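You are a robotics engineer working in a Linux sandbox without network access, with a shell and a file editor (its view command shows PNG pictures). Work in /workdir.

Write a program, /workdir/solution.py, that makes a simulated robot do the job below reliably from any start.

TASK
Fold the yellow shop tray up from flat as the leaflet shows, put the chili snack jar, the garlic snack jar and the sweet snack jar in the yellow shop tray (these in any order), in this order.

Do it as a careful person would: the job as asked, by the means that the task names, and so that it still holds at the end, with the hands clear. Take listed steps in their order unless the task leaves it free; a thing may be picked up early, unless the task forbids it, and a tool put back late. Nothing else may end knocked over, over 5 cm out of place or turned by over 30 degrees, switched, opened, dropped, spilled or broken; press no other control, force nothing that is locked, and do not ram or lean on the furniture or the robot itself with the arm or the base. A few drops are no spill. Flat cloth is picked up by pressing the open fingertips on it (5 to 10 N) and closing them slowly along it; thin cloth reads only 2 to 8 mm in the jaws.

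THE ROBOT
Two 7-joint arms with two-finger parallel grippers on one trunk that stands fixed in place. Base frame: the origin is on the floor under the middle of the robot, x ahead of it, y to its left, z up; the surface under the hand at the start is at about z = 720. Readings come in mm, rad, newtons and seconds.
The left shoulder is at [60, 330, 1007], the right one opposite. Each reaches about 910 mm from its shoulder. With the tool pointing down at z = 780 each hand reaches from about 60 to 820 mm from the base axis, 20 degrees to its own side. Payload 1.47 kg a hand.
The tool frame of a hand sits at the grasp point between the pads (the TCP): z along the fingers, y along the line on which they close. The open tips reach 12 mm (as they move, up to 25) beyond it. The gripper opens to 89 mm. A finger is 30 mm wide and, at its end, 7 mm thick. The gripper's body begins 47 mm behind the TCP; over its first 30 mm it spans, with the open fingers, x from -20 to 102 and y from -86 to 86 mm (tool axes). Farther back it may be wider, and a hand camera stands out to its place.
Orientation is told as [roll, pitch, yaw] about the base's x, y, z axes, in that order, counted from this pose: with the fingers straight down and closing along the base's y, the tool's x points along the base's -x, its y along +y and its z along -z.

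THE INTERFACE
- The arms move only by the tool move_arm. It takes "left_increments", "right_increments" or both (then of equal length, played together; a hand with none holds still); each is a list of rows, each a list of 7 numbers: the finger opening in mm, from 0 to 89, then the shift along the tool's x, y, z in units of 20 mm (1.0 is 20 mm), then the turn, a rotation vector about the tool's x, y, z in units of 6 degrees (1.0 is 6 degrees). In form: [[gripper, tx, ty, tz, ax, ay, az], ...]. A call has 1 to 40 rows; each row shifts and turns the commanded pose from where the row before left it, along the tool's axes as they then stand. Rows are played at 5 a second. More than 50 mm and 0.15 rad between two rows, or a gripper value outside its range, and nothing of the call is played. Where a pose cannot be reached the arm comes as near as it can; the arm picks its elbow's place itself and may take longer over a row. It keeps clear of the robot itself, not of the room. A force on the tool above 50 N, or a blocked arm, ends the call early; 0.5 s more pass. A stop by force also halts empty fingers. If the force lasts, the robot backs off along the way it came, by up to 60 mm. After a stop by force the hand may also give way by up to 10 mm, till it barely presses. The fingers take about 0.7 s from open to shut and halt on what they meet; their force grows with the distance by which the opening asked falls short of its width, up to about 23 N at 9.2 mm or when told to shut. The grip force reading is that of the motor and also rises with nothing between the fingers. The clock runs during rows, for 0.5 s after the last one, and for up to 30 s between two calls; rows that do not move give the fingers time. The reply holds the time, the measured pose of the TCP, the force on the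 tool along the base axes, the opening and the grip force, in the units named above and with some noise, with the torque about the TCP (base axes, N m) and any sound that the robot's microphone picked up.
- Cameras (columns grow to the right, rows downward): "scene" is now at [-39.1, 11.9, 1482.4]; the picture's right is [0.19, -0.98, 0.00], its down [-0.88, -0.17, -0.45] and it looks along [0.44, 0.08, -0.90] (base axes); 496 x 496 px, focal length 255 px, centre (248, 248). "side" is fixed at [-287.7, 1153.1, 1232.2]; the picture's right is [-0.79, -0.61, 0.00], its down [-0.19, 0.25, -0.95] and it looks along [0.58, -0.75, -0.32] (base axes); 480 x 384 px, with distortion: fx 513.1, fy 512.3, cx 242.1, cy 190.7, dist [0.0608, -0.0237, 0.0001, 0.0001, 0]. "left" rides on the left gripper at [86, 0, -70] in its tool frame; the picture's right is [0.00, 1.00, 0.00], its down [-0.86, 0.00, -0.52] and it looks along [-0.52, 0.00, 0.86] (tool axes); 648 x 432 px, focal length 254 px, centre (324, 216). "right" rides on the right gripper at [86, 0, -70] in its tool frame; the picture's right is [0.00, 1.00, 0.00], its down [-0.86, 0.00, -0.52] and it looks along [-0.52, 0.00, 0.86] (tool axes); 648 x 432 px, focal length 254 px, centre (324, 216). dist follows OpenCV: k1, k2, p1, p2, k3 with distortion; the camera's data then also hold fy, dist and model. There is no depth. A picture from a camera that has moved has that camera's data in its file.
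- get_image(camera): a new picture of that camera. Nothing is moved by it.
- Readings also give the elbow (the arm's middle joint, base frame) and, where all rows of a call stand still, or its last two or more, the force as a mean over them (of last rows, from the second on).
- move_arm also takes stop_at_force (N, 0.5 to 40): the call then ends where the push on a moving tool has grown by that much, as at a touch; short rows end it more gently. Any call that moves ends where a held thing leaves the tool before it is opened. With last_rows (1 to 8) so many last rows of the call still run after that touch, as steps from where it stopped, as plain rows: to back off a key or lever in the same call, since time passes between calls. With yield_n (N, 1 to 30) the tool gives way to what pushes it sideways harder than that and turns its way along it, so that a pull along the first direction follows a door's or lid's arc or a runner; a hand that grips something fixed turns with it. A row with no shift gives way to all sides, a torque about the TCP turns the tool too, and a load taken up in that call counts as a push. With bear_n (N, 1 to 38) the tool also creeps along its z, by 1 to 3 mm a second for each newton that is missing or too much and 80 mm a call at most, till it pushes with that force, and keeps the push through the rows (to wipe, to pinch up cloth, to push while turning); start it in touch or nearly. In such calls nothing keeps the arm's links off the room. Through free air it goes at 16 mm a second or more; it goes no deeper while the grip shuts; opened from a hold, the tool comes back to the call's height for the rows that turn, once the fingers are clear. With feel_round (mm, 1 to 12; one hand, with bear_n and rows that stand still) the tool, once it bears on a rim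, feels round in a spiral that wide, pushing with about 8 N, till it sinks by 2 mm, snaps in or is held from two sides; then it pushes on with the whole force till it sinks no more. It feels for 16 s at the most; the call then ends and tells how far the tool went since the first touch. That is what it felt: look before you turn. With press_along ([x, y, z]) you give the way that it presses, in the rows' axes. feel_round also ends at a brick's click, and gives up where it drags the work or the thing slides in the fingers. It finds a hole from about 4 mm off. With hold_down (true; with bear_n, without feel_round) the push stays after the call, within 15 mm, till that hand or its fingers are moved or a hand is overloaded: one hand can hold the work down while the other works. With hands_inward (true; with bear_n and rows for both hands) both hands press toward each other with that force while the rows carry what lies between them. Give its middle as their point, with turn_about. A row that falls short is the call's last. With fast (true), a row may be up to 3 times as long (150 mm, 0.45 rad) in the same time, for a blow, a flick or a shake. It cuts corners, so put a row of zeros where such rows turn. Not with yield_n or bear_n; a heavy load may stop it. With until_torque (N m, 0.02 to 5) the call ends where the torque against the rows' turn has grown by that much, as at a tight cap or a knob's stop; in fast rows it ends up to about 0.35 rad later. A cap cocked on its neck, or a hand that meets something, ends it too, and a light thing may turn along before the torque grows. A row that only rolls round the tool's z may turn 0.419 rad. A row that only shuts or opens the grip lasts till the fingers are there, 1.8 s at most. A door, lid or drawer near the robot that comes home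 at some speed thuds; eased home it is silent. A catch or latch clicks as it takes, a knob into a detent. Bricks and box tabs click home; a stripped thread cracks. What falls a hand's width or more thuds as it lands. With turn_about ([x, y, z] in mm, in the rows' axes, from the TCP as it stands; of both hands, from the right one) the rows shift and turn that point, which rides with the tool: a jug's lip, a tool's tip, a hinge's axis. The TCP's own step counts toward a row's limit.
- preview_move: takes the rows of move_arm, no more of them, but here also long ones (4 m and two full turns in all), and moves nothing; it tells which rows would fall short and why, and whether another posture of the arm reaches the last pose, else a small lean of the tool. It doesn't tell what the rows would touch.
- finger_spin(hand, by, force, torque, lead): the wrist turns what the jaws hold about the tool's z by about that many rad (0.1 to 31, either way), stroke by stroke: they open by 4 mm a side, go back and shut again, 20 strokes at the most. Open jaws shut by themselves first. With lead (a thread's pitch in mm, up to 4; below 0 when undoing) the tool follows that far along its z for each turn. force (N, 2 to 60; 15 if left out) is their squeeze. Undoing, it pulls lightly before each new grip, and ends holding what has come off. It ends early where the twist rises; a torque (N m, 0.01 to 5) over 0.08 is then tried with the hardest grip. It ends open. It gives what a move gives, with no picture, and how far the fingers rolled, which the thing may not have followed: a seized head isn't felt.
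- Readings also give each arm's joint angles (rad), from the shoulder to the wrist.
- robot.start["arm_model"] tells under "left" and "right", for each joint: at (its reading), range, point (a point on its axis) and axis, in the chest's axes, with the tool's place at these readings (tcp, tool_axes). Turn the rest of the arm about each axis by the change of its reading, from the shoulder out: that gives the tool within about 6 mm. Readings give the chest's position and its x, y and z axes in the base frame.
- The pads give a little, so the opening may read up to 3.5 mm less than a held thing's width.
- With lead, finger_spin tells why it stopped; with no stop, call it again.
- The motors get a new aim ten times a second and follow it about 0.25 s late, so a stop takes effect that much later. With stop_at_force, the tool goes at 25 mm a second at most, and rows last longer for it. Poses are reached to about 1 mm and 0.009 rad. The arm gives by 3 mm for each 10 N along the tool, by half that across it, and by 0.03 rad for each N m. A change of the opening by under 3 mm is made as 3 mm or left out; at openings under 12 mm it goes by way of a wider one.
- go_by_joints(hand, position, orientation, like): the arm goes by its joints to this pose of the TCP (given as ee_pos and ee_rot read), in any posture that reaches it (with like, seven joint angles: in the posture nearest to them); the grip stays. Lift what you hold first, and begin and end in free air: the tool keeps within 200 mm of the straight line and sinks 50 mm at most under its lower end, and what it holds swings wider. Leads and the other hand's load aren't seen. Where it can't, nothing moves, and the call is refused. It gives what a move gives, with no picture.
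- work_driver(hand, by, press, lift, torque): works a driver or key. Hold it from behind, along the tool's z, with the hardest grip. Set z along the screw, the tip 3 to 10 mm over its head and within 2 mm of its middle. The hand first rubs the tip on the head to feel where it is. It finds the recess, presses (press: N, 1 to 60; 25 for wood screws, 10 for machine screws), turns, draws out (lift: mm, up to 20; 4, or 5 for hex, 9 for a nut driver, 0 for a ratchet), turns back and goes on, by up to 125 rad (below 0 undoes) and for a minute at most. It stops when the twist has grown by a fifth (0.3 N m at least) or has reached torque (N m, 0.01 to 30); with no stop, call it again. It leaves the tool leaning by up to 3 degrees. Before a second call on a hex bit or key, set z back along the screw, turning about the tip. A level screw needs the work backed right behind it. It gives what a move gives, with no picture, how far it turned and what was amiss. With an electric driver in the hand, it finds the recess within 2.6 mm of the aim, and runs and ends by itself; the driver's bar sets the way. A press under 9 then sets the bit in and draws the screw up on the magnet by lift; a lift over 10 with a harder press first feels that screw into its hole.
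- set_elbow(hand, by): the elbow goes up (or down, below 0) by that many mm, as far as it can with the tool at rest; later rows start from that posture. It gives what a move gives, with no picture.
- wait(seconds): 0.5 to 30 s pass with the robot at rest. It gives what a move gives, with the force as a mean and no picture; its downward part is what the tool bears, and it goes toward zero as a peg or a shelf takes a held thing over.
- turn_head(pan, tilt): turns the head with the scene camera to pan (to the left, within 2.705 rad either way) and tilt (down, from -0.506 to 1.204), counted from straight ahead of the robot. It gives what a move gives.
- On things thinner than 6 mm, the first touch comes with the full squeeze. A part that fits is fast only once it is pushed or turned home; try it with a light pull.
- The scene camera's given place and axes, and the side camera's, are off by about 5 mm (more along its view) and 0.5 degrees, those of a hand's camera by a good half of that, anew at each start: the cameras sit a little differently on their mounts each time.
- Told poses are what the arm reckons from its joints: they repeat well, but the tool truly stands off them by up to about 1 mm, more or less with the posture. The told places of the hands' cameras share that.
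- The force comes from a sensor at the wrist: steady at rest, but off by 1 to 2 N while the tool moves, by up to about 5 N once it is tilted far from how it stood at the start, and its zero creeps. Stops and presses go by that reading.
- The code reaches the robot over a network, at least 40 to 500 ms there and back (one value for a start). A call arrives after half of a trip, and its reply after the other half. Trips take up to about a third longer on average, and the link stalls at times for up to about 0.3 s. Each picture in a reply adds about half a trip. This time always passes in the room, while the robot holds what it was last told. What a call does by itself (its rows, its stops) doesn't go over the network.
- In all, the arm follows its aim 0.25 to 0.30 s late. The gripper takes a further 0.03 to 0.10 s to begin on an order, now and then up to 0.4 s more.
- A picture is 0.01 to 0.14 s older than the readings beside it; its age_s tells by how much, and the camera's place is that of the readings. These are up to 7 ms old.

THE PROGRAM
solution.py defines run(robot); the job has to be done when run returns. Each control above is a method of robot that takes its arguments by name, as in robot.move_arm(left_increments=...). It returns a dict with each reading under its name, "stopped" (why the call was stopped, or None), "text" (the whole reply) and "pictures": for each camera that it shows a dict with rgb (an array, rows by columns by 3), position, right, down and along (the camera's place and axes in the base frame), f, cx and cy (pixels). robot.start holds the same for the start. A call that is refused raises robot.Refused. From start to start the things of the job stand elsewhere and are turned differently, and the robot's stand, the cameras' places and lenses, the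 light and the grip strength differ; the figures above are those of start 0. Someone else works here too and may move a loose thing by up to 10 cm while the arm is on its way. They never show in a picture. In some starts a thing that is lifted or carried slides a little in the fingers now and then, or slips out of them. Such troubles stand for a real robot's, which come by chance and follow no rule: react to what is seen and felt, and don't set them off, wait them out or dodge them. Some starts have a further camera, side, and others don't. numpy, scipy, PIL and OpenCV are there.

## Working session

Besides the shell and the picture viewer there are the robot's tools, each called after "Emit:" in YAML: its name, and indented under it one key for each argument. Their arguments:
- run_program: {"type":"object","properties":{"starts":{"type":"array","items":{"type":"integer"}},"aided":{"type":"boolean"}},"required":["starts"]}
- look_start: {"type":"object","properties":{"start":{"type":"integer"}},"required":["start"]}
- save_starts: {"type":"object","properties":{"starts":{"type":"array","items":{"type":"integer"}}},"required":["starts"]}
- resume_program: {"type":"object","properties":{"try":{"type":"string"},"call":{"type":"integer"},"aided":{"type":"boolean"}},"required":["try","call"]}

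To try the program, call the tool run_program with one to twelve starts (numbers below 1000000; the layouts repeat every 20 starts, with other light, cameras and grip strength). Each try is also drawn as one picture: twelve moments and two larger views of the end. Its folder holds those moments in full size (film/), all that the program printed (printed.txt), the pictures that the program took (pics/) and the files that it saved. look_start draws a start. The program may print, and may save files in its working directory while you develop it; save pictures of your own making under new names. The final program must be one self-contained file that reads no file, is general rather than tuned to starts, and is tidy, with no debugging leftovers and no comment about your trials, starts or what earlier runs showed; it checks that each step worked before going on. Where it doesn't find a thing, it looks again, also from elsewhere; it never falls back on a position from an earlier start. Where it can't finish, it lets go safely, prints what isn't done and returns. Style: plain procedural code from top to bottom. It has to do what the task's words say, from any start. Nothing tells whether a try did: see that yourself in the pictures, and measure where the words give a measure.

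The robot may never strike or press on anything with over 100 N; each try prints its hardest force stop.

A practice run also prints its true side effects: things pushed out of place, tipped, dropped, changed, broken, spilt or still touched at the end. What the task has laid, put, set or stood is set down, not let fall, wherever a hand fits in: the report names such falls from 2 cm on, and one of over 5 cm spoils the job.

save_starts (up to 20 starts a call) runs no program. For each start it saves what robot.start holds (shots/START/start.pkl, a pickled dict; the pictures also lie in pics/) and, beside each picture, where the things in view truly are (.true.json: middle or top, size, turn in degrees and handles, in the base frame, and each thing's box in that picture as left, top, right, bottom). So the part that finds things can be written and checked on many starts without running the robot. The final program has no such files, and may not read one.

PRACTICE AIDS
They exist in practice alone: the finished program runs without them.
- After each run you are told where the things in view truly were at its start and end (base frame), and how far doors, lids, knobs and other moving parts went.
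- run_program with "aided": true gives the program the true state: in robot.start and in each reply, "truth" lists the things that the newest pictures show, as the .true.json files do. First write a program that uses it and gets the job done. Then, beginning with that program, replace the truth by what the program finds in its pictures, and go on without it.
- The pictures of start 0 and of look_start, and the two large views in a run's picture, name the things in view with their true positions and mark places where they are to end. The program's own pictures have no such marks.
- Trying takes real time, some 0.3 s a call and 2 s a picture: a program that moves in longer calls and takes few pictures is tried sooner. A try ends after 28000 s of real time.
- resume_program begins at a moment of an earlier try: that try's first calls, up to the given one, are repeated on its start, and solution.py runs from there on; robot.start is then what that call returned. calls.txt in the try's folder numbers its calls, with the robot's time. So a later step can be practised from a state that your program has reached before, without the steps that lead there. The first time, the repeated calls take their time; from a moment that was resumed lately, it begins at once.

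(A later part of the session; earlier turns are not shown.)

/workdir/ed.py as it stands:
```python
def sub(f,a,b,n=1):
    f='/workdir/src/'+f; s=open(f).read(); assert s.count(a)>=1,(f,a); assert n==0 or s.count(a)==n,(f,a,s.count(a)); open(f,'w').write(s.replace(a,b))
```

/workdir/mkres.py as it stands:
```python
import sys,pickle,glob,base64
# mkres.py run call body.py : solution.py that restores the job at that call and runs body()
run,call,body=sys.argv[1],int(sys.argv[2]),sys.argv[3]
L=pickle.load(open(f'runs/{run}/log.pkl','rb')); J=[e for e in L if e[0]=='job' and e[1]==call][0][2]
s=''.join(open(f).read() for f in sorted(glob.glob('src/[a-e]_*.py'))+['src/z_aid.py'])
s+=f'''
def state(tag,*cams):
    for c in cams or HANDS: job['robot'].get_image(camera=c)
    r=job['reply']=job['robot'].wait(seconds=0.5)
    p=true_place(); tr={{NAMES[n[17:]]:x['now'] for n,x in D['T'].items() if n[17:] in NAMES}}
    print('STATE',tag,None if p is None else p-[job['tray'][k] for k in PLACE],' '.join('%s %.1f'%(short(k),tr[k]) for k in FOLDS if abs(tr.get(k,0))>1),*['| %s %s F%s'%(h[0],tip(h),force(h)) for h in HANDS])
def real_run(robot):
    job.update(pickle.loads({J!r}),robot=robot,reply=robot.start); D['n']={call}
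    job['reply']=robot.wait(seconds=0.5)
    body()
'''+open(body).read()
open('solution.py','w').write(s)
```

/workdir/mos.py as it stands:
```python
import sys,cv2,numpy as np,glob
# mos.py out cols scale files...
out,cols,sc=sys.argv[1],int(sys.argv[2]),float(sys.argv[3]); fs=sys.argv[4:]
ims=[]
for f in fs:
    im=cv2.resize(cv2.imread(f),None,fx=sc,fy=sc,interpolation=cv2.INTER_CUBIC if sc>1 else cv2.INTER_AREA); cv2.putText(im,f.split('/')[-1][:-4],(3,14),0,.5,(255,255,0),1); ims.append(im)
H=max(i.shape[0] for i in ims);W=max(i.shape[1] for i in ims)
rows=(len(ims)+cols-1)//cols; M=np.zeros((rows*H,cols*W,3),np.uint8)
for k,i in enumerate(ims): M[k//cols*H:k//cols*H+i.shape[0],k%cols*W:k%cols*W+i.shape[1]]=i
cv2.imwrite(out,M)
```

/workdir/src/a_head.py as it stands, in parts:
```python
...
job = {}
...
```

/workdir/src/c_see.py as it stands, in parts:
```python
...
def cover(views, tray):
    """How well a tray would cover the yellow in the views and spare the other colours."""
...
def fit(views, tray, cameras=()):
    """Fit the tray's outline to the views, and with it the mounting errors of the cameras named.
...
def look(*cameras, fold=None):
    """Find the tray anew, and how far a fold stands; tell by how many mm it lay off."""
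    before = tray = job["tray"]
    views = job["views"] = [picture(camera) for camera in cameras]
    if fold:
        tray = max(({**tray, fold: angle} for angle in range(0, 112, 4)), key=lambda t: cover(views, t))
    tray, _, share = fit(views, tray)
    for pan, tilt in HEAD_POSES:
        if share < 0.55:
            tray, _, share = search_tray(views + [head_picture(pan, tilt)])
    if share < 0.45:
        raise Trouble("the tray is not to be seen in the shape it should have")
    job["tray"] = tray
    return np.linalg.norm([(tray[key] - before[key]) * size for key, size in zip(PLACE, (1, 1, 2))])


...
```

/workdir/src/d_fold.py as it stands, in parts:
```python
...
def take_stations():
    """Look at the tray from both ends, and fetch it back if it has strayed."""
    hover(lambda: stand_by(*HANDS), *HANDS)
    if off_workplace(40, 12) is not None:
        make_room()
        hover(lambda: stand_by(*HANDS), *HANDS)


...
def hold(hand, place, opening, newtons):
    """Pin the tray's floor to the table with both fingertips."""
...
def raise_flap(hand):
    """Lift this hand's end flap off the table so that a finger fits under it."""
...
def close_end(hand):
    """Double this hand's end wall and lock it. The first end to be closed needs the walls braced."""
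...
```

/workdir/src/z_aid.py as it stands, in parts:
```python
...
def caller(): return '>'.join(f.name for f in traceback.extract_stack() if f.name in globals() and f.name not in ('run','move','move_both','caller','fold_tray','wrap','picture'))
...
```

```bash
cd /workdir && python3 - <<'E'
from ed import sub
s=open('src/c_see.py').read()
if 'before = tray = job["tray"]' in s:
    sub('c_see.py','''    before = tray = job["tray"]
''','''    before = job["tray"]
''')
    sub('c_see.py','''        tray = max(({**tray, fold: angle} for angle in range(0, 112, 4)), key=lambda t: cover(views, t))
    tray, _, share = fit(views, tray)
''','''        job["tray"] = max(({**before, fold: angle} for angle in range(0, 112, 4)),
                          key=lambda trial: cover(views, trial))
    tray, _, share = fit(views, job["tray"])
''')
E
cat > dev/retry.py <<'E'
def body():
    global force,touch_down,roll_flap
    f0,t0,r0=force,touch_down,roll_flap; S={'roll':0,'lock':0}
    def roll_flap(hand):
        S['roll']+=1; r=r0(hand); state('rolled %s'%r); return r
    def force(hand):
        return np.zeros(3) if S['roll'] in (1,3) and caller().endswith('roll_flap>force') else f0(hand)
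    def touch_down(*a):
        if 'lock_flap' in caller():
            S['lock']+=1
            if S['lock']==1: return False
        return t0(*a)
    close_end("right"); state('right')
    hold("right", (55, -20), 30, 24)
    raise_flap("left")
    close_end("left"); state('left')
    take_stations()
    print('Done')
E
python3 mkres.py 046_start36 156 dev/retry.py; grep -n -A18 '^def look' src/c_see.py
```

```text
218:def look(*cameras, fold=None):
219-    """Find the tray anew, and how far a fold stands; tell by how many mm it lay off."""
220-    before = job["tray"]
221-    views = job["views"] = [picture(camera) for camera in cameras]
222-    if fold:
223-        job["tray"] = max(({**before, fold: angle} for angle in range(0, 112, 4)),
224-                          key=lambda trial: cover(views, trial))
225-    tray, _, share = fit(views, job["tray"])
226-    for pan, tilt in HEAD_POSES:
227-        if share < 0.55:
228-            tray, _, share = search_tray(views + [head_picture(pan, tilt)])
229-    if share < 0.45:
230-        raise Trouble("the tray is not to be seen in the shape it should have")
231-    job["tray"] = tray
232-    return np.linalg.norm([(tray[key] - before[key]) * size for key, size in zip(PLACE, (1, 1, 2))])
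233-
234-
235-def hover(approach, *cameras):
236-    """Repeat a move to a place over the tray until a look shows the tray where it was expected."""
```

Emit:
resume_program:
  try: "046_start36"
  call: 156
  aided: true

```text
start 36: the program ran to its end; ended at 575 s after 148 calls; force stops 0; side effects: none; picture: runs/051_start36/film.png
truly, at the start (base frame, mm): yellow shop tray middle [472.0, 258.0, 721.0], turned -122.0 degrees; chili snack jar middle [562.0, -80.0, 758.0], turned -89.0 degrees; yellow shop tray inside top [475.0, 256.0, 723.0], turned -122.0 degrees; garlic snack jar middle [474.0, -82.0, 758.0], turned -89.0 degrees; sweet snack jar middle [386.0, -84.0, 758.0], turned -89.0 degrees; yellow shop tray left outer wall middle [544.0, 373.0, 721.0], turned to 0.0 degrees (shut 90.0, open 0.0); yellow shop tray left front ear middle [472.0, 412.0, 721.0], turned to -0.0 degrees (shut 90.0, open 0.0); yellow shop tray left wall top middle [560.0, 398.0, 721.0], turned to -0.0 degrees (shut 90.0, open 0.0); yellow shop tray front wall middle [402.0, 303.0, 721.0], turned to -0.0 degrees (shut 90.0, open 0.0); yellow shop tray left inner wall middle [576.0, 423.0, 721.0], turned to -0.0 degrees (shut 90.0, open 0.0); yellow shop tray left back ear middle [610.0, 324.0, 721.0], turned to 0.0 degrees (shut 90.0, open 0.0); yellow shop tray back wall middle [542.0, 214.0, 721.0], turned to -0.0 degrees (shut 90.0, open 0.0); yellow shop tray right front ear middle [334.0, 193.0, 721.0], turned to 0.0 degrees (shut 90.0, open 0.0); yellow shop tray right outer wall middle [400.0, 144.0, 721.0], turned to 0.0 degrees (shut 90.0, open 0.0); jar board middle [474.0, -82.0, 726.0], turned -89.0 degrees; yellow shop tray right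 back ear middle [472.0, 105.0, 721.0], turned to -0.0 degrees (shut 90.0, open 0.0)
truly, at the end (base frame, mm): yellow shop tray middle [408.0, 256.0, 721.0], turned -86.0 degrees; chili snack jar middle [562.0, -80.0, 758.0], turned -89.0 degrees; yellow shop tray inside top [412.0, 257.0, 723.0], turned -86.0 degrees; garlic snack jar middle [474.0, -82.0, 758.0], turned -89.0 degrees; sweet snack jar middle [386.0, -84.0, 758.0], turned -89.0 degrees; yellow shop tray right wall top middle [415.0, 151.0, 775.0], turned to 80.7 degrees (shut 90.0, open 0.0); yellow shop tray left wall top middle [400.0, 361.0, 775.0], turned to 83.8 degrees (shut 90.0, open 0.0); yellow shop tray right front ear middle [383.0, 149.0, 747.0], turned to 89.5 degrees (shut 90.0, open 0.0); yellow shop tray left back ear middle [432.0, 364.0, 747.0], turned to 89.5 degrees (shut 90.0, open 0.0); yellow shop tray right outer wall middle [415.0, 148.0, 748.0], turned to 89.5 degrees (shut 90.0, open 0.0); yellow shop tray left outer wall middle [400.0, 365.0, 748.0], turned to 89.5 degrees (shut 90.0, open 0.0); yellow shop tray right inner wall middle [415.0, 155.0, 750.0], turned to 98.4 degrees (shut 90.0, open 0.0); yellow shop tray left inner wall middle [401.0, 358.0, 749.0], turned to 95.4 degrees (shut 90.0, open 0.0); yellow shop tray right back ear middle [447.0, 154.0, 747.0], turned to 89.5 degrees (shut 90.0, open 0.0); yellow shop tray left front ear middle [368.0, 359.0, 747.0], turned to 89.5 degrees (shut 90.0, open 0.0); yellow shop tray front wall middle [351.0, 252.0, 748.0], turned to 89.3 degrees (shut 90.0, open 0.0)
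truly, parts that move: yellow shop tray left outer wall turns from 90 (shut) to 0 (open) degrees: 0 at the start, 0 to 90.5 on the way, 89.5 at the end; yellow shop tray left front ear turns from 90 (shut) to 0 (open) degrees: -0 at the start, -2.2 to 165.4 on the way, 89.5 at the end; yellow shop tray left wall top turns from 90 (shut) to 0 (open) degrees: -0 at the start, -0 to 99.3 on the way, 83.8 at the end; yellow shop tray front wall turns from 90 (shut) to 0 (open) degrees: -0 at the start, -0 to 135.5 on the way, 89.3 at the end; yellow shop tray left inner wall turns from 90 (shut) to 0 (open) degrees: -0 at the start, -0 to 100.3 on the way, 95.4 at the end; yellow shop tray left back ear turns from 90 (shut) to 0 (open) degrees: 0 at the start, -1.3 to 161.9 on the way, 89.5 at the end; yellow shop tray back wall turns from 90 (shut) to 0 (open) degrees: -0 at the start, -0 to 88.3 on the way, 88.3 at the end; yellow shop tray right front ear turns from 90 (shut) to 0 (open) degrees: 0 at the start, -2.2 to 165.3 on the way, 89.5 at the end
Done
END 304 574.1 2
```

```bash
cd /workdir; grep -E '^(FIT|STATE|STEP|TROUBLE|Done|NOTE.*click)' runs/051_start36/trace.txt | sed 's/real_run>//; s/body>//; s/>after_fit//; s/take_stations/ts/; s/hover>look/hl/; s/ e[LR]-\?1 [0-9./]*//g' | cut -c1-170 | head -60
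```

```text
STEP 157 319.2 close_end ('right',)
STEP 157 319.2 brace ('left',)
FIT 163 close_end>brace>hl lr 0.75 [411.9 257.6 -86.3] err [ 3.7  0.4 -0.6] wL 81/77 wR 74/77 fR0 29/30
STATE rolled False [-4.   0.4  0.5] wL 85.0 fR0 90.5 fR1 63.8 fR2 11.8 | l [105.5  -1.6  51.6] F[-0.7 -0.8  6.4] | r [101.8   0.9  64.6] F[0.8 0.4 1.4]
FIT 182 close_end>look lr 0.65 [407.8 257.8 -86.2] err [-0.1 -0.1 -0.4] wL 81/81 wR 73 fR0 69/51 fR1 0/33
FIT 186 close_end>ts>hl lr 0.58 [407.8 257.8 -86.2] err [-0.1 -0.1 -0.4] wL 81/81 wR 72 fR0 69/51 fR1 0/33
STEP 186 367.4 brace ('left',)
FIT 191 close_end>brace>hl lr 0.60 [408.1 257.3 -86.2] err [ 0.1 -0.6 -0.4] wL 81/81 wR 72 fR0 69/51 fR1 0/33
STATE rolled True [ 0.  -0.3  0.4] wR 89.1 fR0 89.0 fR1 75.4 fR2 95.6 | l [104.8  -0.3  51.4] F[-0.1 -0.7  5.9] | r [102.    0.4   7.2] F[ 0.2 -0.7 -0.5]
NOTE 210 close_end>lock_flap ['heard: click, click']
STATE right [0.3 0.7 0.2] wL 88.2 wR 89.2 fR0 89.5 fR1 80.7 fR2 98.5 | l [104.6   0.2  99.3] F[-0.4 -0.3  0.1] | r [102.7  -0.1  74.4] F[ 0.3 -0.2 -0.4]
FIT 225 hold>ts>hl lr 0.89 [408.2 257.7 -86.2] err [-0.3 -0.3 -0.2] wL 90/88 wR 90 fR0 90/90 fR1 90/81 fR2 90/98
FIT 227 hold>hl l 0.81 [408.  258.4 -86.3] err [-0.4  0.4 -0.2] wL 90/88 wR 90/89 fR0 90/90 fR1 90/81 fR2 90/98
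FIT 230 hold>look l 0.71 [408.  258.6 -86.3] err [-0.4  0.6 -0.2] wL 90/88 wR 90/89 fR0 90/90 fR1 90/81 fR2 90/98
STEP 230 445.3 raise_flap ('left',)
FIT 240 raise_flap>look l 0.68 [407.7 257.8 -86.5] err [-0.7 -0.2 -0.5] wL 90/88 wR 90/89 fL0 31/30 fR0 90/90 fR1 90/81 fR2 90/98
STEP 240 473.2 close_end ('left',)
STATE rolled False [0.6 0.2 0.5] wR 89.2 fL0 90.5 fL1 63.4 fL2 11.9 fR0 89.5 fR1 80.7 fR2 98.4 | l [101.4  -0.4  65.1] F[ 0.6 -1.1  2.4] | r [ 55.7 -20.1   2.3] F[ 2.6 -0
FIT 257 close_end>look lr 0.61 [408.1 256.5 -86.3] err [-0.3 -0.5 -0.3] wL 90/88 wR 90/89 fL0 69/50 fL1 0/33 fR0 90/90 fR1 90/81 fR2 90/98
FIT 261 close_end>ts>hl lr 0.61 [408.1 256.5 -86.2] err [-0.3 -0.5 -0.2] wL 90/88 wR 90/89 fL0 69/50 fL1 0/33 fR0 90/90 fR1 90/81 fR2 90/98
FIT 265 close_end>hold>ts>hl lr 0.60 [408.2 256.5 -86.3] err [-0.2 -0.5 -0.3] wL 90/88 wR 90/89 fL0 69/50 fL1 0/33 fR0 90/90 fR1 90/81 fR2 90/98
FIT 267 close_end>hold>hl l 0.41 [407.7 257.9 -86. ] err [-0.7  0.9 -0. ] wL 90/88 wR 90/89 fL0 70/50 fL1 0/33 fR0 90/90 fR1 90/81 fR2 90/98
FIT 270 close_end>hold>hl>search_tray ls 0.69 [407.8 257.1 -85.9] err [-0.6  0.1  0.1] wL 90/88 wR 90/89 fL0 69/50 fL1 0/33 fR0 90/90 fR1 90/81 fR2 90/98
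FIT 273 close_end>hold>look l 0.42 [407.9 257.8 -86.1] err [-0.5  0.8 -0.1] wL 90/88 wR 90/89 fL0 70/50 fL1 0/33 fR0 90/90 fR1 90/81 fR2 90/98
FIT 276 close_end>hold>look>search_tray ls 0.66 [408.3 257.8 -86. ] err [-0.1  0.8  0. ] wL 90/88 wR 90/89 fL0 70/50 fL1 0/33 fR0 90/90 fR1 90/81 fR2 90/98
STATE rolled True [ 0.1 -0.9 -0. ] wR 89.2 fL0 88.8 fL1 79.5 fL2 88.5 fR0 89.5 fR1 80.7 fR2 98.4 | l [100.1   1.    8.6] F[-3.   0.   3.1] | r [ 56.5 -20.6   2.3] F[ 2.4 
NOTE 289 close_end>lock_flap>touch_down>touch_down ['heard: click, click']
STATE left [-0.7 -1.9 -0. ] wR 89.3 fL0 89.5 fL1 83.8 fL2 95.4 fR0 89.5 fR1 80.7 fR2 98.4 | l [101.3  -0.   74.6] F[-0.7 -0.1 -0.2] | r [ 52.6 -16.2  99.4] F[ 0.3 -0.1  0
FIT 304 ts>hl lr 0.90 [407.5 255.9 -86.3] err [-0.1 -0.1 -0.3] wL 90 wR 90/89 fL0 90/90 fL1 90/84 fL2 90/95 fR0 90/90 fR1 90/81 fR2 90/98
Done
```

```bash
cd /workdir && cat > build.py <<'E'
import glob
s='\n\n\n'.join(open(f).read().strip('\n') for f in sorted(glob.glob('src/[a-e]_*.py')))+'\n'
open('solution.py','w').write(s)
E
python3 build.py && python3 - <<'E'
import ast,re
s=open('/workdir/solution.py').read(); t=ast.parse(s)
names=[n.name for n in t.body if isinstance(n,(ast.FunctionDef,ast.ClassDef))]+[x.id for n in t.body if isinstance(n,ast.Assign) for x in ast.walk(n.targets[0]) if isinstance(x,ast.Name)]+[a.asname or a.name for n in t.body if isinstance(n,(ast.Import,ast.ImportFrom)) for a in n.names]
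print('unused',[n for n in names if len(re.findall(r'\b'+n+r'\b',s))<2],'lines',s.count('\n'),'longest',max(map(len,s.split('\n'))),[w for w in ('truth','open(','pickle','trace') if w in s])
import solution
E
```

```text
unused [] lines 1144 longest 112 []
```

Emit:
run_program:
  starts: [2002,2016,1000,2009,2012,1007]

```text
start 2002: the program ran to its end; ended at 110 s after 73 calls; force stops 0; side effects: none; picture: runs/052_start2002/film.png
truly, at the start (base frame, mm): yellow shop tray middle [579.0, 277.0, 721.0], turned -82.0 degrees; chili snack jar middle [660.0, -43.0, 758.0], turned -86.0 degrees; yellow shop tray inside top [583.0, 277.0, 723.0], turned -82.0 degrees; garlic snack jar middle [573.0, -49.0, 758.0], turned -86.0 degrees; sweet snack jar middle [485.0, -56.0, 758.0], turned -86.0 degrees; yellow shop tray left front ear middle [480.0, 394.0, 721.0], turned to -0.0 degrees (shut 90.0, open 0.0); yellow shop tray left wall top middle [556.0, 440.0, 721.0], turned to -0.0 degrees (shut 90.0, open 0.0); yellow shop tray left outer wall middle [560.0, 410.0, 721.0], turned to 0.0 degrees (shut 90.0, open 0.0); yellow shop tray left inner wall middle [552.0, 469.0, 721.0], turned to -0.0 degrees (shut 90.0, open 0.0); jar board middle [573.0, -49.0, 726.0], turned -86.0 degrees; yellow shop tray left back ear middle [642.0, 416.0, 721.0], turned to 0.0 degrees (shut 90.0, open 0.0); yellow shop tray front wall middle [496.0, 265.0, 721.0], turned to -0.0 degrees (shut 90.0, open 0.0); yellow shop tray back wall middle [661.0, 288.0, 721.0], turned to -0.0 degrees (shut 90.0, open 0.0); yellow shop tray right front ear middle [516.0, 137.0, 721.0], turned to 0.0 degrees (shut 90.0, open 0.0); yellow shop tray right inner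 wall middle [606.0, 84.0, 721.0], turned to -0.0 degrees (shut 90.0, open 0.0); yellow shop tray right wall top middle [602.0, 113.0, 721.0], turned to -0.0 degrees (shut 90.0, open 0.0)
truly, at the end (base frame, mm): yellow shop tray middle [129.0, 565.0, 1.0], turned -120.0 degrees; chili snack jar middle [660.0, -43.0, 758.0], turned -86.0 degrees; yellow shop tray inside top [125.0, 567.0, 0.0], turned -120.0 degrees; garlic snack jar middle [573.0, -49.0, 758.0], turned -86.0 degrees; sweet snack jar middle [485.0, -56.0, 758.0], turned -86.0 degrees; dish cloth middle [481.0, -351.0, 723.0], its own corners [[544.0, -407.0, 721.0], [545.0, -400.0, 723.0], [542.0, -400.0, 724.0], [539.0, -405.0, 725.0]], 27% lying open; food container middle [660.0, -340.0, 746.0], turned 94.0 degrees; pastry brush middle [695.0, 790.0, 726.0], turned -94.0 degrees; jar board middle [573.0, -49.0, 726.0], turned -86.0 degrees
truly, parts that move: yellow shop tray left front ear turns from 90 (shut) to 0 (open) degrees: -0 at the start, -0 to -0 on the way, 0 at the end; yellow shop tray left wall top turns from 90 (shut) to 0 (open) degrees: -0 at the start, -0 to -0 on the way, 0 at the end; yellow shop tray left outer wall turns from 90 (shut) to 0 (open) degrees: 0 at the start, 0 to 0 on the way, -0 at the end; yellow shop tray left inner wall turns from 90 (shut) to 0 (open) degrees: -0 at the start, -0 to -0 on the way, 0 at the end; yellow shop tray left back ear turns from 90 (shut) to 0 (open) degrees: 0 at the start, 0 to 0 on the way, 0 at the end; yellow shop tray front wall turns from 90 (shut) to 0 (open) degrees: -0 at the start, -0 to -0 on the way, 0 at the end; yellow shop tray back wall turns from 90 (shut) to 0 (open) degrees: -0 at the start, -0 to -0 on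 the way, 0 at the end; yellow shop tray right front ear turns from 90 (shut) to 0 (open) degrees: 0 at the start, 0 to 0 on the way, 0 at the end
Not done: the tray is not folded; the jars are not in it (the tray is not to be seen in the shape it should have).

start 2016: the program ran to its end; ended at 599 s after 317 calls; force stops 0; side effects: none; picture: runs/052_start2016/film.png
truly, at the start (base frame, mm): yellow shop tray middle [472.0, 258.0, 721.0], turned -122.0 degrees; chili snack jar middle [562.0, -80.0, 758.0], turned -89.0 degrees; yellow shop tray inside top [475.0, 256.0, 723.0], turned -122.0 degrees; garlic snack jar middle [474.0, -82.0, 758.0], turned -89.0 degrees; sweet snack jar middle [386.0, -84.0, 758.0], turned -89.0 degrees; jar board middle [474.0, -82.0, 726.0], turned -89.0 degrees; yellow shop tray left outer wall middle [544.0, 373.0, 721.0], turned to 0.0 degrees (shut 90.0, open 0.0); yellow shop tray left front ear middle [472.0, 412.0, 721.0], turned to -0.0 degrees (shut 90.0, open 0.0); yellow shop tray left wall top middle [560.0, 398.0, 721.0], turned to -0.0 degrees (shut 90.0, open 0.0); yellow shop tray left inner wall middle [576.0, 423.0, 721.0], turned to -0.0 degrees (shut 90.0, open 0.0); yellow shop tray left back ear middle [610.0, 324.0, 721.0], turned to 0.0 degrees (shut 90.0, open 0.0); yellow shop tray front wall middle [402.0, 303.0, 721.0], turned to -0.0 degrees (shut 90.0, open 0.0); shop tray leaflet middle [746.0, 18.0, 853.0], turned -90.0 degrees; yellow shop tray back wall middle [542.0, 214.0, 721.0], turned to -0.0 degrees (shut 90.0, open 0.0); yellow shop tray right back ear middle [472.0, 105.0, 721.0], turned to -0.0 degrees (shut 90.0, open 0.0); food container middle [560.0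, -390.0, 746.0], turned 94.0 degrees
truly, at the end (base frame, mm): yellow shop tray middle [418.0, 264.0, 721.0], turned -84.0 degrees; chili snack jar middle [427.0, 203.0, 757.0], turned -157.0 degrees; yellow shop tray inside top [422.0, 264.0, 723.0], turned -84.0 degrees; garlic snack jar middle [420.0, 264.0, 757.0], turned -162.0 degrees; sweet snack jar middle [411.0, 324.0, 757.0], turned -7.0 degrees; dish cloth middle [381.0, -401.0, 723.0], its own corners [[444.0, -457.0, 721.0], [445.0, -450.0, 723.0], [442.0, -450.0, 724.0], [439.0, -455.0, 725.0]], 27% lying open; yellow shop tray left wall top middle [407.0, 368.0, 775.0], turned to 82.2 degrees (shut 90.0, open 0.0); food container middle [560.0, -390.0, 746.0], turned 94.0 degrees; yellow shop tray left outer wall middle [406.0, 371.0, 748.0], turned to 89.5 degrees (shut 90.0, open 0.0); yellow shop tray left back ear middle [438.0, 372.0, 747.0], turned to 89.5 degrees (shut 90.0, open 0.0); yellow shop tray left inner wall middle [407.0, 364.0, 749.0], turned to 96.9 degrees (shut 90.0, open 0.0); yellow shop tray left front ear middle [375.0, 364.0, 747.0], turned to 89.5 degrees (shut 90.0, open 0.0); pastry brush middle [595.0, 740.0, 726.0], turned -94.0 degrees; yellow shop tray back wall middle [475.0, 270.0, 748.0], turned to 89.3 degrees (shut 90.0, open 0.0); yellow shop tray front wall middle [362.0, 257.0, 748.0], turned to 89.3 degrees (shut 90.0, open 0.0); jar board middle [474.0, -82.0, 726.0], turned -89.0 degrees
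truly, parts that move: yellow shop tray left outer wall turns from 90 (shut) to 0 (open) degrees: 0 at the start, 0 to 90.5 on the way, 89.5 at the end; yellow shop tray left front ear turns from 90 (shut) to 0 (open) degrees: -0 at the start, -4.2 to 164.8 on the way, 89.5 at the end; yellow shop tray left wall top turns from 90 (shut) to 0 (open) degrees: -0 at the start, -0 to 99.2 on the way, 82.2 at the end; yellow shop tray left inner wall turns from 90 (shut) to 0 (open) degrees: -0 at the start, -0 to 100.6 on the way, 96.9 at the end; yellow shop tray left back ear turns from 90 (shut) to 0 (open) degrees: 0 at the start, -2.8 to 161 on the way, 89.5 at the end; yellow shop tray front wall turns from 90 (shut) to 0 (open) degrees: -0 at the start, -0 to 136.7 on the way, 89.3 at the end; yellow shop tray back wall turns from 90 (shut) to 0 (open) degrees: -0 at the start, -0 to 135.8 on the way, 89.3 at the end; yellow shop tray right back ear turns from 90 (shut) to 0 (open) degrees: -0 at the start, -2.8 to 162.1 on the way, 89.5 at the end
Done: the tray is folded and the three jars stand in it.

start 1000: the program ran to its end; ended at 629 s after 308 calls; force stops 0; side effects: none; picture: runs/052_start1000/film.png
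truly, at the start (base frame, mm): yellow shop tray middle [414.0, 271.0, 721.0], turned -118.0 degrees; chili snack jar middle [506.0, -27.0, 758.0], turned -76.0 degrees; yellow shop tray inside top [418.0, 269.0, 723.0], turned -118.0 degrees; garlic snack jar middle [421.0, -49.0, 758.0], turned -76.0 degrees; sweet snack jar middle [336.0, -70.0, 758.0], turned -76.0 degrees; shop tray leaflet middle [715.0, 73.0, 853.0], turned -90.0 degrees; jar board middle [421.0, -49.0, 726.0], turned -76.0 degrees; yellow shop tray left wall top middle [492.0, 416.0, 721.0], turned to -0.0 degrees (shut 90.0, open 0.0); yellow shop tray left inner wall middle [506.0, 442.0, 721.0], turned to -0.0 degrees (shut 90.0, open 0.0); yellow shop tray left outer wall middle [478.0, 390.0, 721.0], turned to 0.0 degrees (shut 90.0, open 0.0); yellow shop tray left front ear middle [403.0, 424.0, 721.0], turned to -0.0 degrees (shut 90.0, open 0.0); yellow shop tray left back ear middle [548.0, 347.0, 721.0], turned to 0.0 degrees (shut 90.0, open 0.0); yellow shop tray right back ear middle [425.0, 118.0, 721.0], turned to -0.0 degrees (shut 90.0, open 0.0); yellow shop tray front wall middle [341.0, 310.0, 721.0], turned to -0.0 degrees (shut 90.0, open 0.0); yellow shop tray back wall middle [488.0, 232.0, 721.0], turned to -0.0 degrees (shut 90.0, open 0.0); yellow shop tray right inner wall middle [323.0, 100.0, 721.0], turned to -0.0 degrees (shut 90.0, open 0.0)
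truly, at the end (base frame, mm): yellow shop tray middle [372.0, 305.0, 721.0], turned -85.0 degrees; chili snack jar middle [377.0, 246.0, 757.0], turned -147.0 degrees; yellow shop tray inside top [376.0, 305.0, 723.0], turned -85.0 degrees; garlic snack jar middle [375.0, 305.0, 757.0], turned 3.0 degrees; sweet snack jar middle [368.0, 362.0, 757.0], turned 4.0 degrees; food container middle [510.0, -340.0, 746.0], turned 94.0 degrees; dish cloth middle [331.0, -351.0, 723.0], its own corners [[394.0, -407.0, 721.0], [395.0, -400.0, 723.0], [392.0, -400.0, 724.0], [389.0, -405.0, 725.0]], 27% lying open; yellow shop tray left wall top middle [363.0, 409.0, 775.0], turned to 80.8 degrees (shut 90.0, open 0.0); yellow shop tray left back ear middle [395.0, 412.0, 747.0], turned to 89.5 degrees (shut 90.0, open 0.0); yellow shop tray left outer wall middle [362.0, 413.0, 748.0], turned to 89.5 degrees (shut 90.0, open 0.0); yellow shop tray left inner wall middle [363.0, 406.0, 750.0], turned to 98.3 degrees (shut 90.0, open 0.0); yellow shop tray left front ear middle [331.0, 407.0, 747.0], turned to 89.5 degrees (shut 90.0, open 0.0); pastry brush middle [545.0, 790.0, 726.0], turned -94.0 degrees; yellow shop tray back wall middle [428.0, 309.0, 748.0], turned to 89.3 degrees (shut 90.0, open 0.0); yellow shop tray front wall middle [315.0, 300.0, 748.0], turned to 89.3 degrees (shut 90.0, open 0.0); jar board middle [421.0, -49.0, 726.0], turned -76.0 degrees
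truly, parts that move: yellow shop tray left wall top turns from 90 (shut) to 0 (open) degrees: -0 at the start, -0 to 99.2 on the way, 80.8 at the end; yellow shop tray left inner wall turns from 90 (shut) to 0 (open) degrees: -0 at the start, -0 to 100.7 on the way, 98.3 at the end; yellow shop tray left outer wall turns from 90 (shut) to 0 (open) degrees: 0 at the start, 0 to 90.5 on the way, 89.5 at the end; yellow shop tray left front ear turns from 90 (shut) to 0 (open) degrees: -0 at the start, -1.8 to 163.4 on the way, 89.5 at the end; yellow shop tray left back ear turns from 90 (shut) to 0 (open) degrees: 0 at the start, -3.6 to 163.1 on the way, 89.5 at the end; yellow shop tray right back ear turns from 90 (shut) to 0 (open) degrees: -0 at the start, -3.6 to 162 on the way, 89.5 at the end; yellow shop tray front wall turns from 90 (shut) to 0 (open) degrees: -0 at the start, -0 to 135.2 on the way, 89.3 at the end; yellow shop tray back wall turns from 90 (shut) to 0 (open) degrees: -0 at the start, -0 to 136.3 on the way, 89.3 at the end
Done: the tray is folded and the three jars stand in it.

start 2009: the program ran to its end; ended at 593 s after 309 calls; force stops 0; side effects: none; picture: runs/052_start2009/film.png
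truly, at the start (base frame, mm): yellow shop tray middle [486.0, 192.0, 721.0], turned -119.0 degrees; chili snack jar middle [607.0, -94.0, 758.0], turned -90.0 degrees; yellow shop tray inside top [490.0, 190.0, 723.0], turned -119.0 degrees; garlic snack jar middle [519.0, -95.0, 758.0], turned -90.0 degrees; sweet snack jar middle [431.0, -96.0, 758.0], turned -90.0 degrees; yellow shop tray front wall middle [414.0, 232.0, 721.0], turned to -0.0 degrees (shut 90.0, open 0.0); yellow shop tray left front ear middle [477.0, 345.0, 721.0], turned to -0.0 degrees (shut 90.0, open 0.0); yellow shop tray left outer wall middle [552.0, 311.0, 721.0], turned to 0.0 degrees (shut 90.0, open 0.0); jar board middle [519.0, -95.0, 726.0], turned -90.0 degrees; yellow shop tray left wall top middle [566.0, 337.0, 721.0], turned to -0.0 degrees (shut 90.0, open 0.0); yellow shop tray back wall middle [559.0, 152.0, 721.0], turned to -0.0 degrees (shut 90.0, open 0.0); yellow shop tray left back ear middle [621.0, 266.0, 721.0], turned to 0.0 degrees (shut 90.0, open 0.0); yellow shop tray left inner wall middle [580.0, 362.0, 721.0], turned to -0.0 degrees (shut 90.0, open 0.0); yellow shop tray right inner wall middle [393.0, 22.0, 721.0], turned to -0.0 degrees (shut 90.0, open 0.0); yellow shop tray right back ear middle [496.0, 39.0, 721.0], turned to -0.0 degrees (shut 90.0, open 0.0); yellow shop tray right wall top middle [407.0, 48.0, 721.0], turned to -0.0 degrees (shut 90.0, open 0.0)
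truly, at the end (base frame, mm): yellow shop tray middle [467.0, 248.0, 721.0], turned -85.0 degrees; chili snack jar middle [474.0, 190.0, 757.0], turned -160.0 degrees; yellow shop tray inside top [471.0, 248.0, 723.0], turned -85.0 degrees; garlic snack jar middle [471.0, 247.0, 757.0], turned -9.0 degrees; sweet snack jar middle [465.0, 308.0, 757.0], turned -9.0 degrees; dish cloth middle [431.0, -401.0, 723.0], its own corners [[494.0, -457.0, 721.0], [495.0, -450.0, 723.0], [492.0, -450.0, 724.0], [489.0, -455.0, 725.0]], 27% lying open; yellow shop tray left wall top middle [457.0, 353.0, 775.0], turned to 80.5 degrees (shut 90.0, open 0.0); yellow shop tray left outer wall middle [457.0, 356.0, 748.0], turned to 89.5 degrees (shut 90.0, open 0.0); yellow shop tray left front ear middle [425.0, 350.0, 747.0], turned to 89.5 degrees (shut 90.0, open 0.0); yellow shop tray left inner wall middle [457.0, 349.0, 750.0], turned to 98.7 degrees (shut 90.0, open 0.0); yellow shop tray left back ear middle [489.0, 356.0, 747.0], turned to 89.5 degrees (shut 90.0, open 0.0); food container middle [610.0, -390.0, 746.0], turned 94.0 degrees; yellow shop tray front wall middle [410.0, 243.0, 748.0], turned to 89.4 degrees (shut 90.0, open 0.0); yellow shop tray back wall middle [523.0, 253.0, 748.0], turned to 89.4 degrees (shut 90.0, open 0.0); pastry brush middle [645.0, 740.0, 726.0], turned -94.0 degrees; jar board middle [519.0, -95.0, 726.0], turned -90.0 degrees
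truly, parts that move: yellow shop tray front wall turns from 90 (shut) to 0 (open) degrees: -0 at the start, -0 to 135.3 on the way, 89.4 at the end; yellow shop tray left front ear turns from 90 (shut) to 0 (open) degrees: -0 at the start, -1.8 to 164.4 on the way, 89.5 at the end; yellow shop tray left outer wall turns from 90 (shut) to 0 (open) degrees: 0 at the start, 0 to 90.5 on the way, 89.5 at the end; yellow shop tray left wall top turns from 90 (shut) to 0 (open) degrees: -0 at the start, -0 to 99.1 on the way, 80.5 at the end; yellow shop tray back wall turns from 90 (shut) to 0 (open) degrees: -0 at the start, -0 to 135.9 on the way, 89.4 at the end; yellow shop tray left back ear turns from 90 (shut) to 0 (open) degrees: 0 at the start, -2.8 to 162.5 on the way, 89.5 at the end; yellow shop tray left inner wall turns from 90 (shut) to 0 (open) degrees: -0 at the start, -0 to 100.9 on the way, 98.7 at the end; yellow shop tray right inner wall turns from 90 (shut) to 0 (open) degrees: -0 at the start, -0 to 99.6 on the way, 97.7 at the end
Done: the tray is folded and the three jars stand in it.

start 2012: the program ran to its end; ended at 616 s after 305 calls; force stops 0; side effects: none; picture: runs/052_start2012/film.png
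truly, at the start (base frame, mm): yellow shop tray middle [439.0, 217.0, 721.0], turned -113.0 degrees; chili snack jar middle [556.0, -73.0, 758.0], turned -81.0 degrees; yellow shop tray inside top [442.0, 215.0, 723.0], turned -113.0 degrees; garlic snack jar middle [469.0, -86.0, 758.0], turned -81.0 degrees; sweet snack jar middle [382.0, -99.0, 758.0], turned -81.0 degrees; yellow shop tray left back ear middle [564.0, 305.0, 721.0], turned to 0.0 degrees (shut 90.0, open 0.0); yellow shop tray left outer wall middle [491.0, 341.0, 721.0], turned to 0.0 degrees (shut 90.0, open 0.0); yellow shop tray left wall top middle [502.0, 369.0, 721.0], turned to -0.0 degrees (shut 90.0, open 0.0); jar board middle [469.0, -86.0, 726.0], turned -81.0 degrees; yellow shop tray left inner wall middle [514.0, 396.0, 721.0], turned to -0.0 degrees (shut 90.0, open 0.0); yellow shop tray back wall middle [516.0, 185.0, 721.0], turned to -0.0 degrees (shut 90.0, open 0.0); wide bowl middle [812.0, 323.0, 761.0], turned 90.0 degrees; yellow shop tray left front ear middle [413.0, 368.0, 721.0], turned to -0.0 degrees (shut 90.0, open 0.0); yellow shop tray right inner wall middle [364.0, 38.0, 721.0], turned to -0.0 degrees (shut 90.0, open 0.0); pastry wrapper middle [812.0, 314.0, 730.0], its own corners [[841.0, 304.0, 732.0], [825.0, 340.0, 728.0], [786.0, 327.0, 726.0], [803.0, 284.0, 730.0]], 100% lying open; yellow shop tray right back ear middle [464.0, 66.0, 721.0], turned to -0.0 degrees (shut 90.0, open 0.0)
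truly, at the end (base frame, mm): yellow shop tray middle [414.0, 259.0, 721.0], turned -85.0 degrees; chili snack jar middle [421.0, 199.0, 757.0], turned -151.0 degrees; yellow shop tray inside top [418.0, 260.0, 723.0], turned -85.0 degrees; garlic snack jar middle [416.0, 258.0, 757.0], turned -151.0 degrees; sweet snack jar middle [410.0, 319.0, 757.0], turned -4.0 degrees; dish cloth middle [381.0, -401.0, 723.0], its own corners [[444.0, -457.0, 721.0], [445.0, -450.0, 723.0], [442.0, -450.0, 724.0], [439.0, -455.0, 725.0]], 27% lying open; yellow shop tray left wall top middle [405.0, 364.0, 775.0], turned to 81.2 degrees (shut 90.0, open 0.0); food container middle [560.0, -390.0, 746.0], turned 94.0 degrees; yellow shop tray left outer wall middle [404.0, 367.0, 748.0], turned to 89.5 degrees (shut 90.0, open 0.0); yellow shop tray left back ear middle [437.0, 367.0, 747.0], turned to 89.5 degrees (shut 90.0, open 0.0); yellow shop tray left inner wall middle [405.0, 360.0, 750.0], turned to 97.9 degrees (shut 90.0, open 0.0); yellow shop tray left front ear middle [373.0, 361.0, 747.0], turned to 89.5 degrees (shut 90.0, open 0.0); pastry brush middle [595.0, 740.0, 726.0], turned -94.0 degrees; yellow shop tray back wall middle [471.0, 264.0, 748.0], turned to 89.4 degrees (shut 90.0, open 0.0); yellow shop tray front wall middle [358.0, 254.0, 748.0], turned to 89.4 degrees (shut 90.0, open 0.0); jar board middle [469.0, -86.0, 726.0], turned -81.0 degrees
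truly, parts that move: yellow shop tray left back ear turns from 90 (shut) to 0 (open) degrees: 0 at the start, -3.1 to 160.3 on the way, 89.5 at the end; yellow shop tray left outer wall turns from 90 (shut) to 0 (open) degrees: 0 at the start, 0 to 90.5 on the way, 89.5 at the end; yellow shop tray left wall top turns from 90 (shut) to 0 (open) degrees: -0 at the start, -0 to 99.2 on the way, 81.2 at the end; yellow shop tray left inner wall turns from 90 (shut) to 0 (open) degrees: -0 at the start, -0 to 100.7 on the way, 97.9 at the end; yellow shop tray back wall turns from 90 (shut) to 0 (open) degrees: -0 at the start, -0 to 136 on the way, 89.4 at the end; yellow shop tray left front ear turns from 90 (shut) to 0 (open) degrees: -0 at the start, -0.3 to 165.7 on the way, 89.5 at the end; yellow shop tray right inner wall turns from 90 (shut) to 0 (open) degrees: -0 at the start, -0.1 to 101 on the way, 98.3 at the end; yellow shop tray right back ear turns from 90 (shut) to 0 (open) degrees: -0 at the start, -3.1 to 160.7 on the way, 89.5 at the end
Done: the tray is folded and the three jars stand in it.

start 1007: the program ran to its end; ended at 665 s after 312 calls; force stops 0; side effects: none; picture: runs/052_start1007/film.png
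truly, at the start (base frame, mm): yellow shop tray middle [604.0, 169.0, 721.0], turned -96.0 degrees; chili snack jar middle [659.0, -127.0, 758.0], turned -86.0 degrees; yellow shop tray inside top [608.0, 168.0, 723.0], turned -96.0 degrees; garlic snack jar middle [572.0, -133.0, 758.0], turned -86.0 degrees; sweet snack jar middle [484.0, -140.0, 758.0], turned -86.0 degrees; jar board middle [572.0, -133.0, 726.0], turned -86.0 degrees; yellow shop tray right inner wall middle [583.0, -24.0, 721.0], turned to -0.0 degrees (shut 90.0, open 0.0); yellow shop tray right wall top middle [586.0, 5.0, 721.0], turned to -0.0 degrees (shut 90.0, open 0.0); yellow shop tray front wall middle [521.0, 178.0, 721.0], turned to -0.0 degrees (shut 90.0, open 0.0); yellow shop tray right outer wall middle [589.0, 34.0, 721.0], turned to 0.0 degrees (shut 90.0, open 0.0); yellow shop tray right back ear middle [671.0, 31.0, 721.0], turned to -0.0 degrees (shut 90.0, open 0.0); yellow shop tray right front ear middle [509.0, 49.0, 721.0], turned to 0.0 degrees (shut 90.0, open 0.0); shop tray leaflet middle [865.0, -27.0, 853.0], turned -90.0 degrees; food container middle [660.0, -440.0, 746.0], turned 94.0 degrees; yellow shop tray left front ear middle [537.0, 306.0, 721.0], turned to -0.0 degrees (shut 90.0, open 0.0); dish cloth middle [481.0, -451.0, 723.0], its own corners [[544.0, -507.0, 721.0], [545.0, -500.0, 723.0], [542.0, -500.0, 724.0], [539.0, -505.0, 725.0]], 27% lying open
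truly, at the end (base frame, mm): yellow shop tray middle [513.0, 205.0, 721.0], turned -86.0 degrees; chili snack jar middle [520.0, 144.0, 757.0], turned -156.0 degrees; yellow shop tray inside top [517.0, 205.0, 723.0], turned -86.0 degrees; garlic snack jar middle [516.0, 206.0, 757.0], turned -7.0 degrees; sweet snack jar middle [513.0, 266.0, 757.0], turned -6.0 degrees; dish cloth middle [481.0, -451.0, 723.0], its own corners [[544.0, -507.0, 721.0], [545.0, -500.0, 723.0], [542.0, -500.0, 724.0], [539.0, -505.0, 725.0]], 27% lying open; yellow shop tray left wall top middle [506.0, 310.0, 775.0], turned to 81.5 degrees (shut 90.0, open 0.0); yellow shop tray left front ear middle [474.0, 308.0, 747.0], turned to 89.5 degrees (shut 90.0, open 0.0); yellow shop tray left outer wall middle [506.0, 313.0, 748.0], turned to 89.5 degrees (shut 90.0, open 0.0); yellow shop tray left inner wall middle [506.0, 306.0, 749.0], turned to 97.6 degrees (shut 90.0, open 0.0); yellow shop tray left back ear middle [538.0, 312.0, 747.0], turned to 89.5 degrees (shut 90.0, open 0.0); food container middle [660.0, -440.0, 746.0], turned 94.0 degrees; yellow shop tray front wall middle [456.0, 201.0, 748.0], turned to 89.4 degrees (shut 90.0, open 0.0); yellow shop tray back wall middle [570.0, 209.0, 748.0], turned to 89.4 degrees (shut 90.0, open 0.0); pastry brush middle [695.0, 690.0, 726.0], turned -94.0 degrees; jar board middle [572.0, -133.0, 726.0], turned -86.0 degrees
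truly, parts that move: yellow shop tray right inner wall turns from 90 (shut) to 0 (open) degrees: -0 at the start, -0 to 101.9 on the way, 98.2 at the end; yellow shop tray right wall top turns from 90 (shut) to 0 (open) degrees: -0 at the start, -0 to 98.9 on the way, 81 at the end; yellow shop tray front wall turns from 90 (shut) to 0 (open) degrees: -0 at the start, -0 to 135.1 on the way, 89.4 at the end; yellow shop tray right outer wall turns from 90 (shut) to 0 (open) degrees: 0 at the start, -0.1 to 90.5 on the way, 89.5 at the end; yellow shop tray right back ear turns from 90 (shut) to 0 (open) degrees: -0 at the start, -3.3 to 162.2 on the way, 89.5 at the end; yellow shop tray right front ear turns from 90 (shut) to 0 (open) degrees: 0 at the start, -1.6 to 163.9 on the way, 89.5 at the end; yellow shop tray left front ear turns from 90 (shut) to 0 (open) degrees: -0 at the start, -1.6 to 163.4 on the way, 89.5 at the end; yellow shop tray left wall top turns from 90 (shut) to 0 (open) degrees: -0 at the start, -0 to 99.3 on the way, 81.5 at the end
Done: the tray is folded and the three jars stand in it.
```

```bash
cd /workdir; head -30 runs/052_start2002/calls.txt | cut -c1-140; ls runs/052_start2002/pics | grep png | head -12; python3 mos.py v/a.png 3 1 $(ls runs/052_start2002/pics/*.png | grep -v /000_ | head -3)
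```

```text
1 2.6 s move_arm
2 3.7 s move_arm
3 5.6 s go_by_joints
4 6.6 s move_arm
5 10.7 s go_by_joints
6 11.8 s turn_head
7 12.9 s wait
8 13.0 s get_image
9 16.4 s move_arm
10 23.9 s go_by_joints
11 28.8 s go_by_joints
12 28.9 s get_image
13 30.0 s go_by_joints
14 30.1 s get_image
15 32.3 s move_arm
16 33.7 s move_arm
17 36.5 s move_arm
18 37.5 s move_arm
19 39.0 s move_arm
20 39.2 s get_image
21 40.3 s go_by_joints
22 40.4 s get_image
23 42.6 s move_arm
24 44.0 s move_arm
25 46.9 s move_arm
26 48.7 s move_arm
27 48.8 s get_image
28 49.9 s go_by_joints
29 49.9 s get_image
30 52.2 s move_arm
000_left.png
000_right.png
000_scene.png
000_side.png
010_scene.png
015_left.png
018_left.png
025_left.png
027_left.png
034_left.png
036_left.png
042_left.png
```

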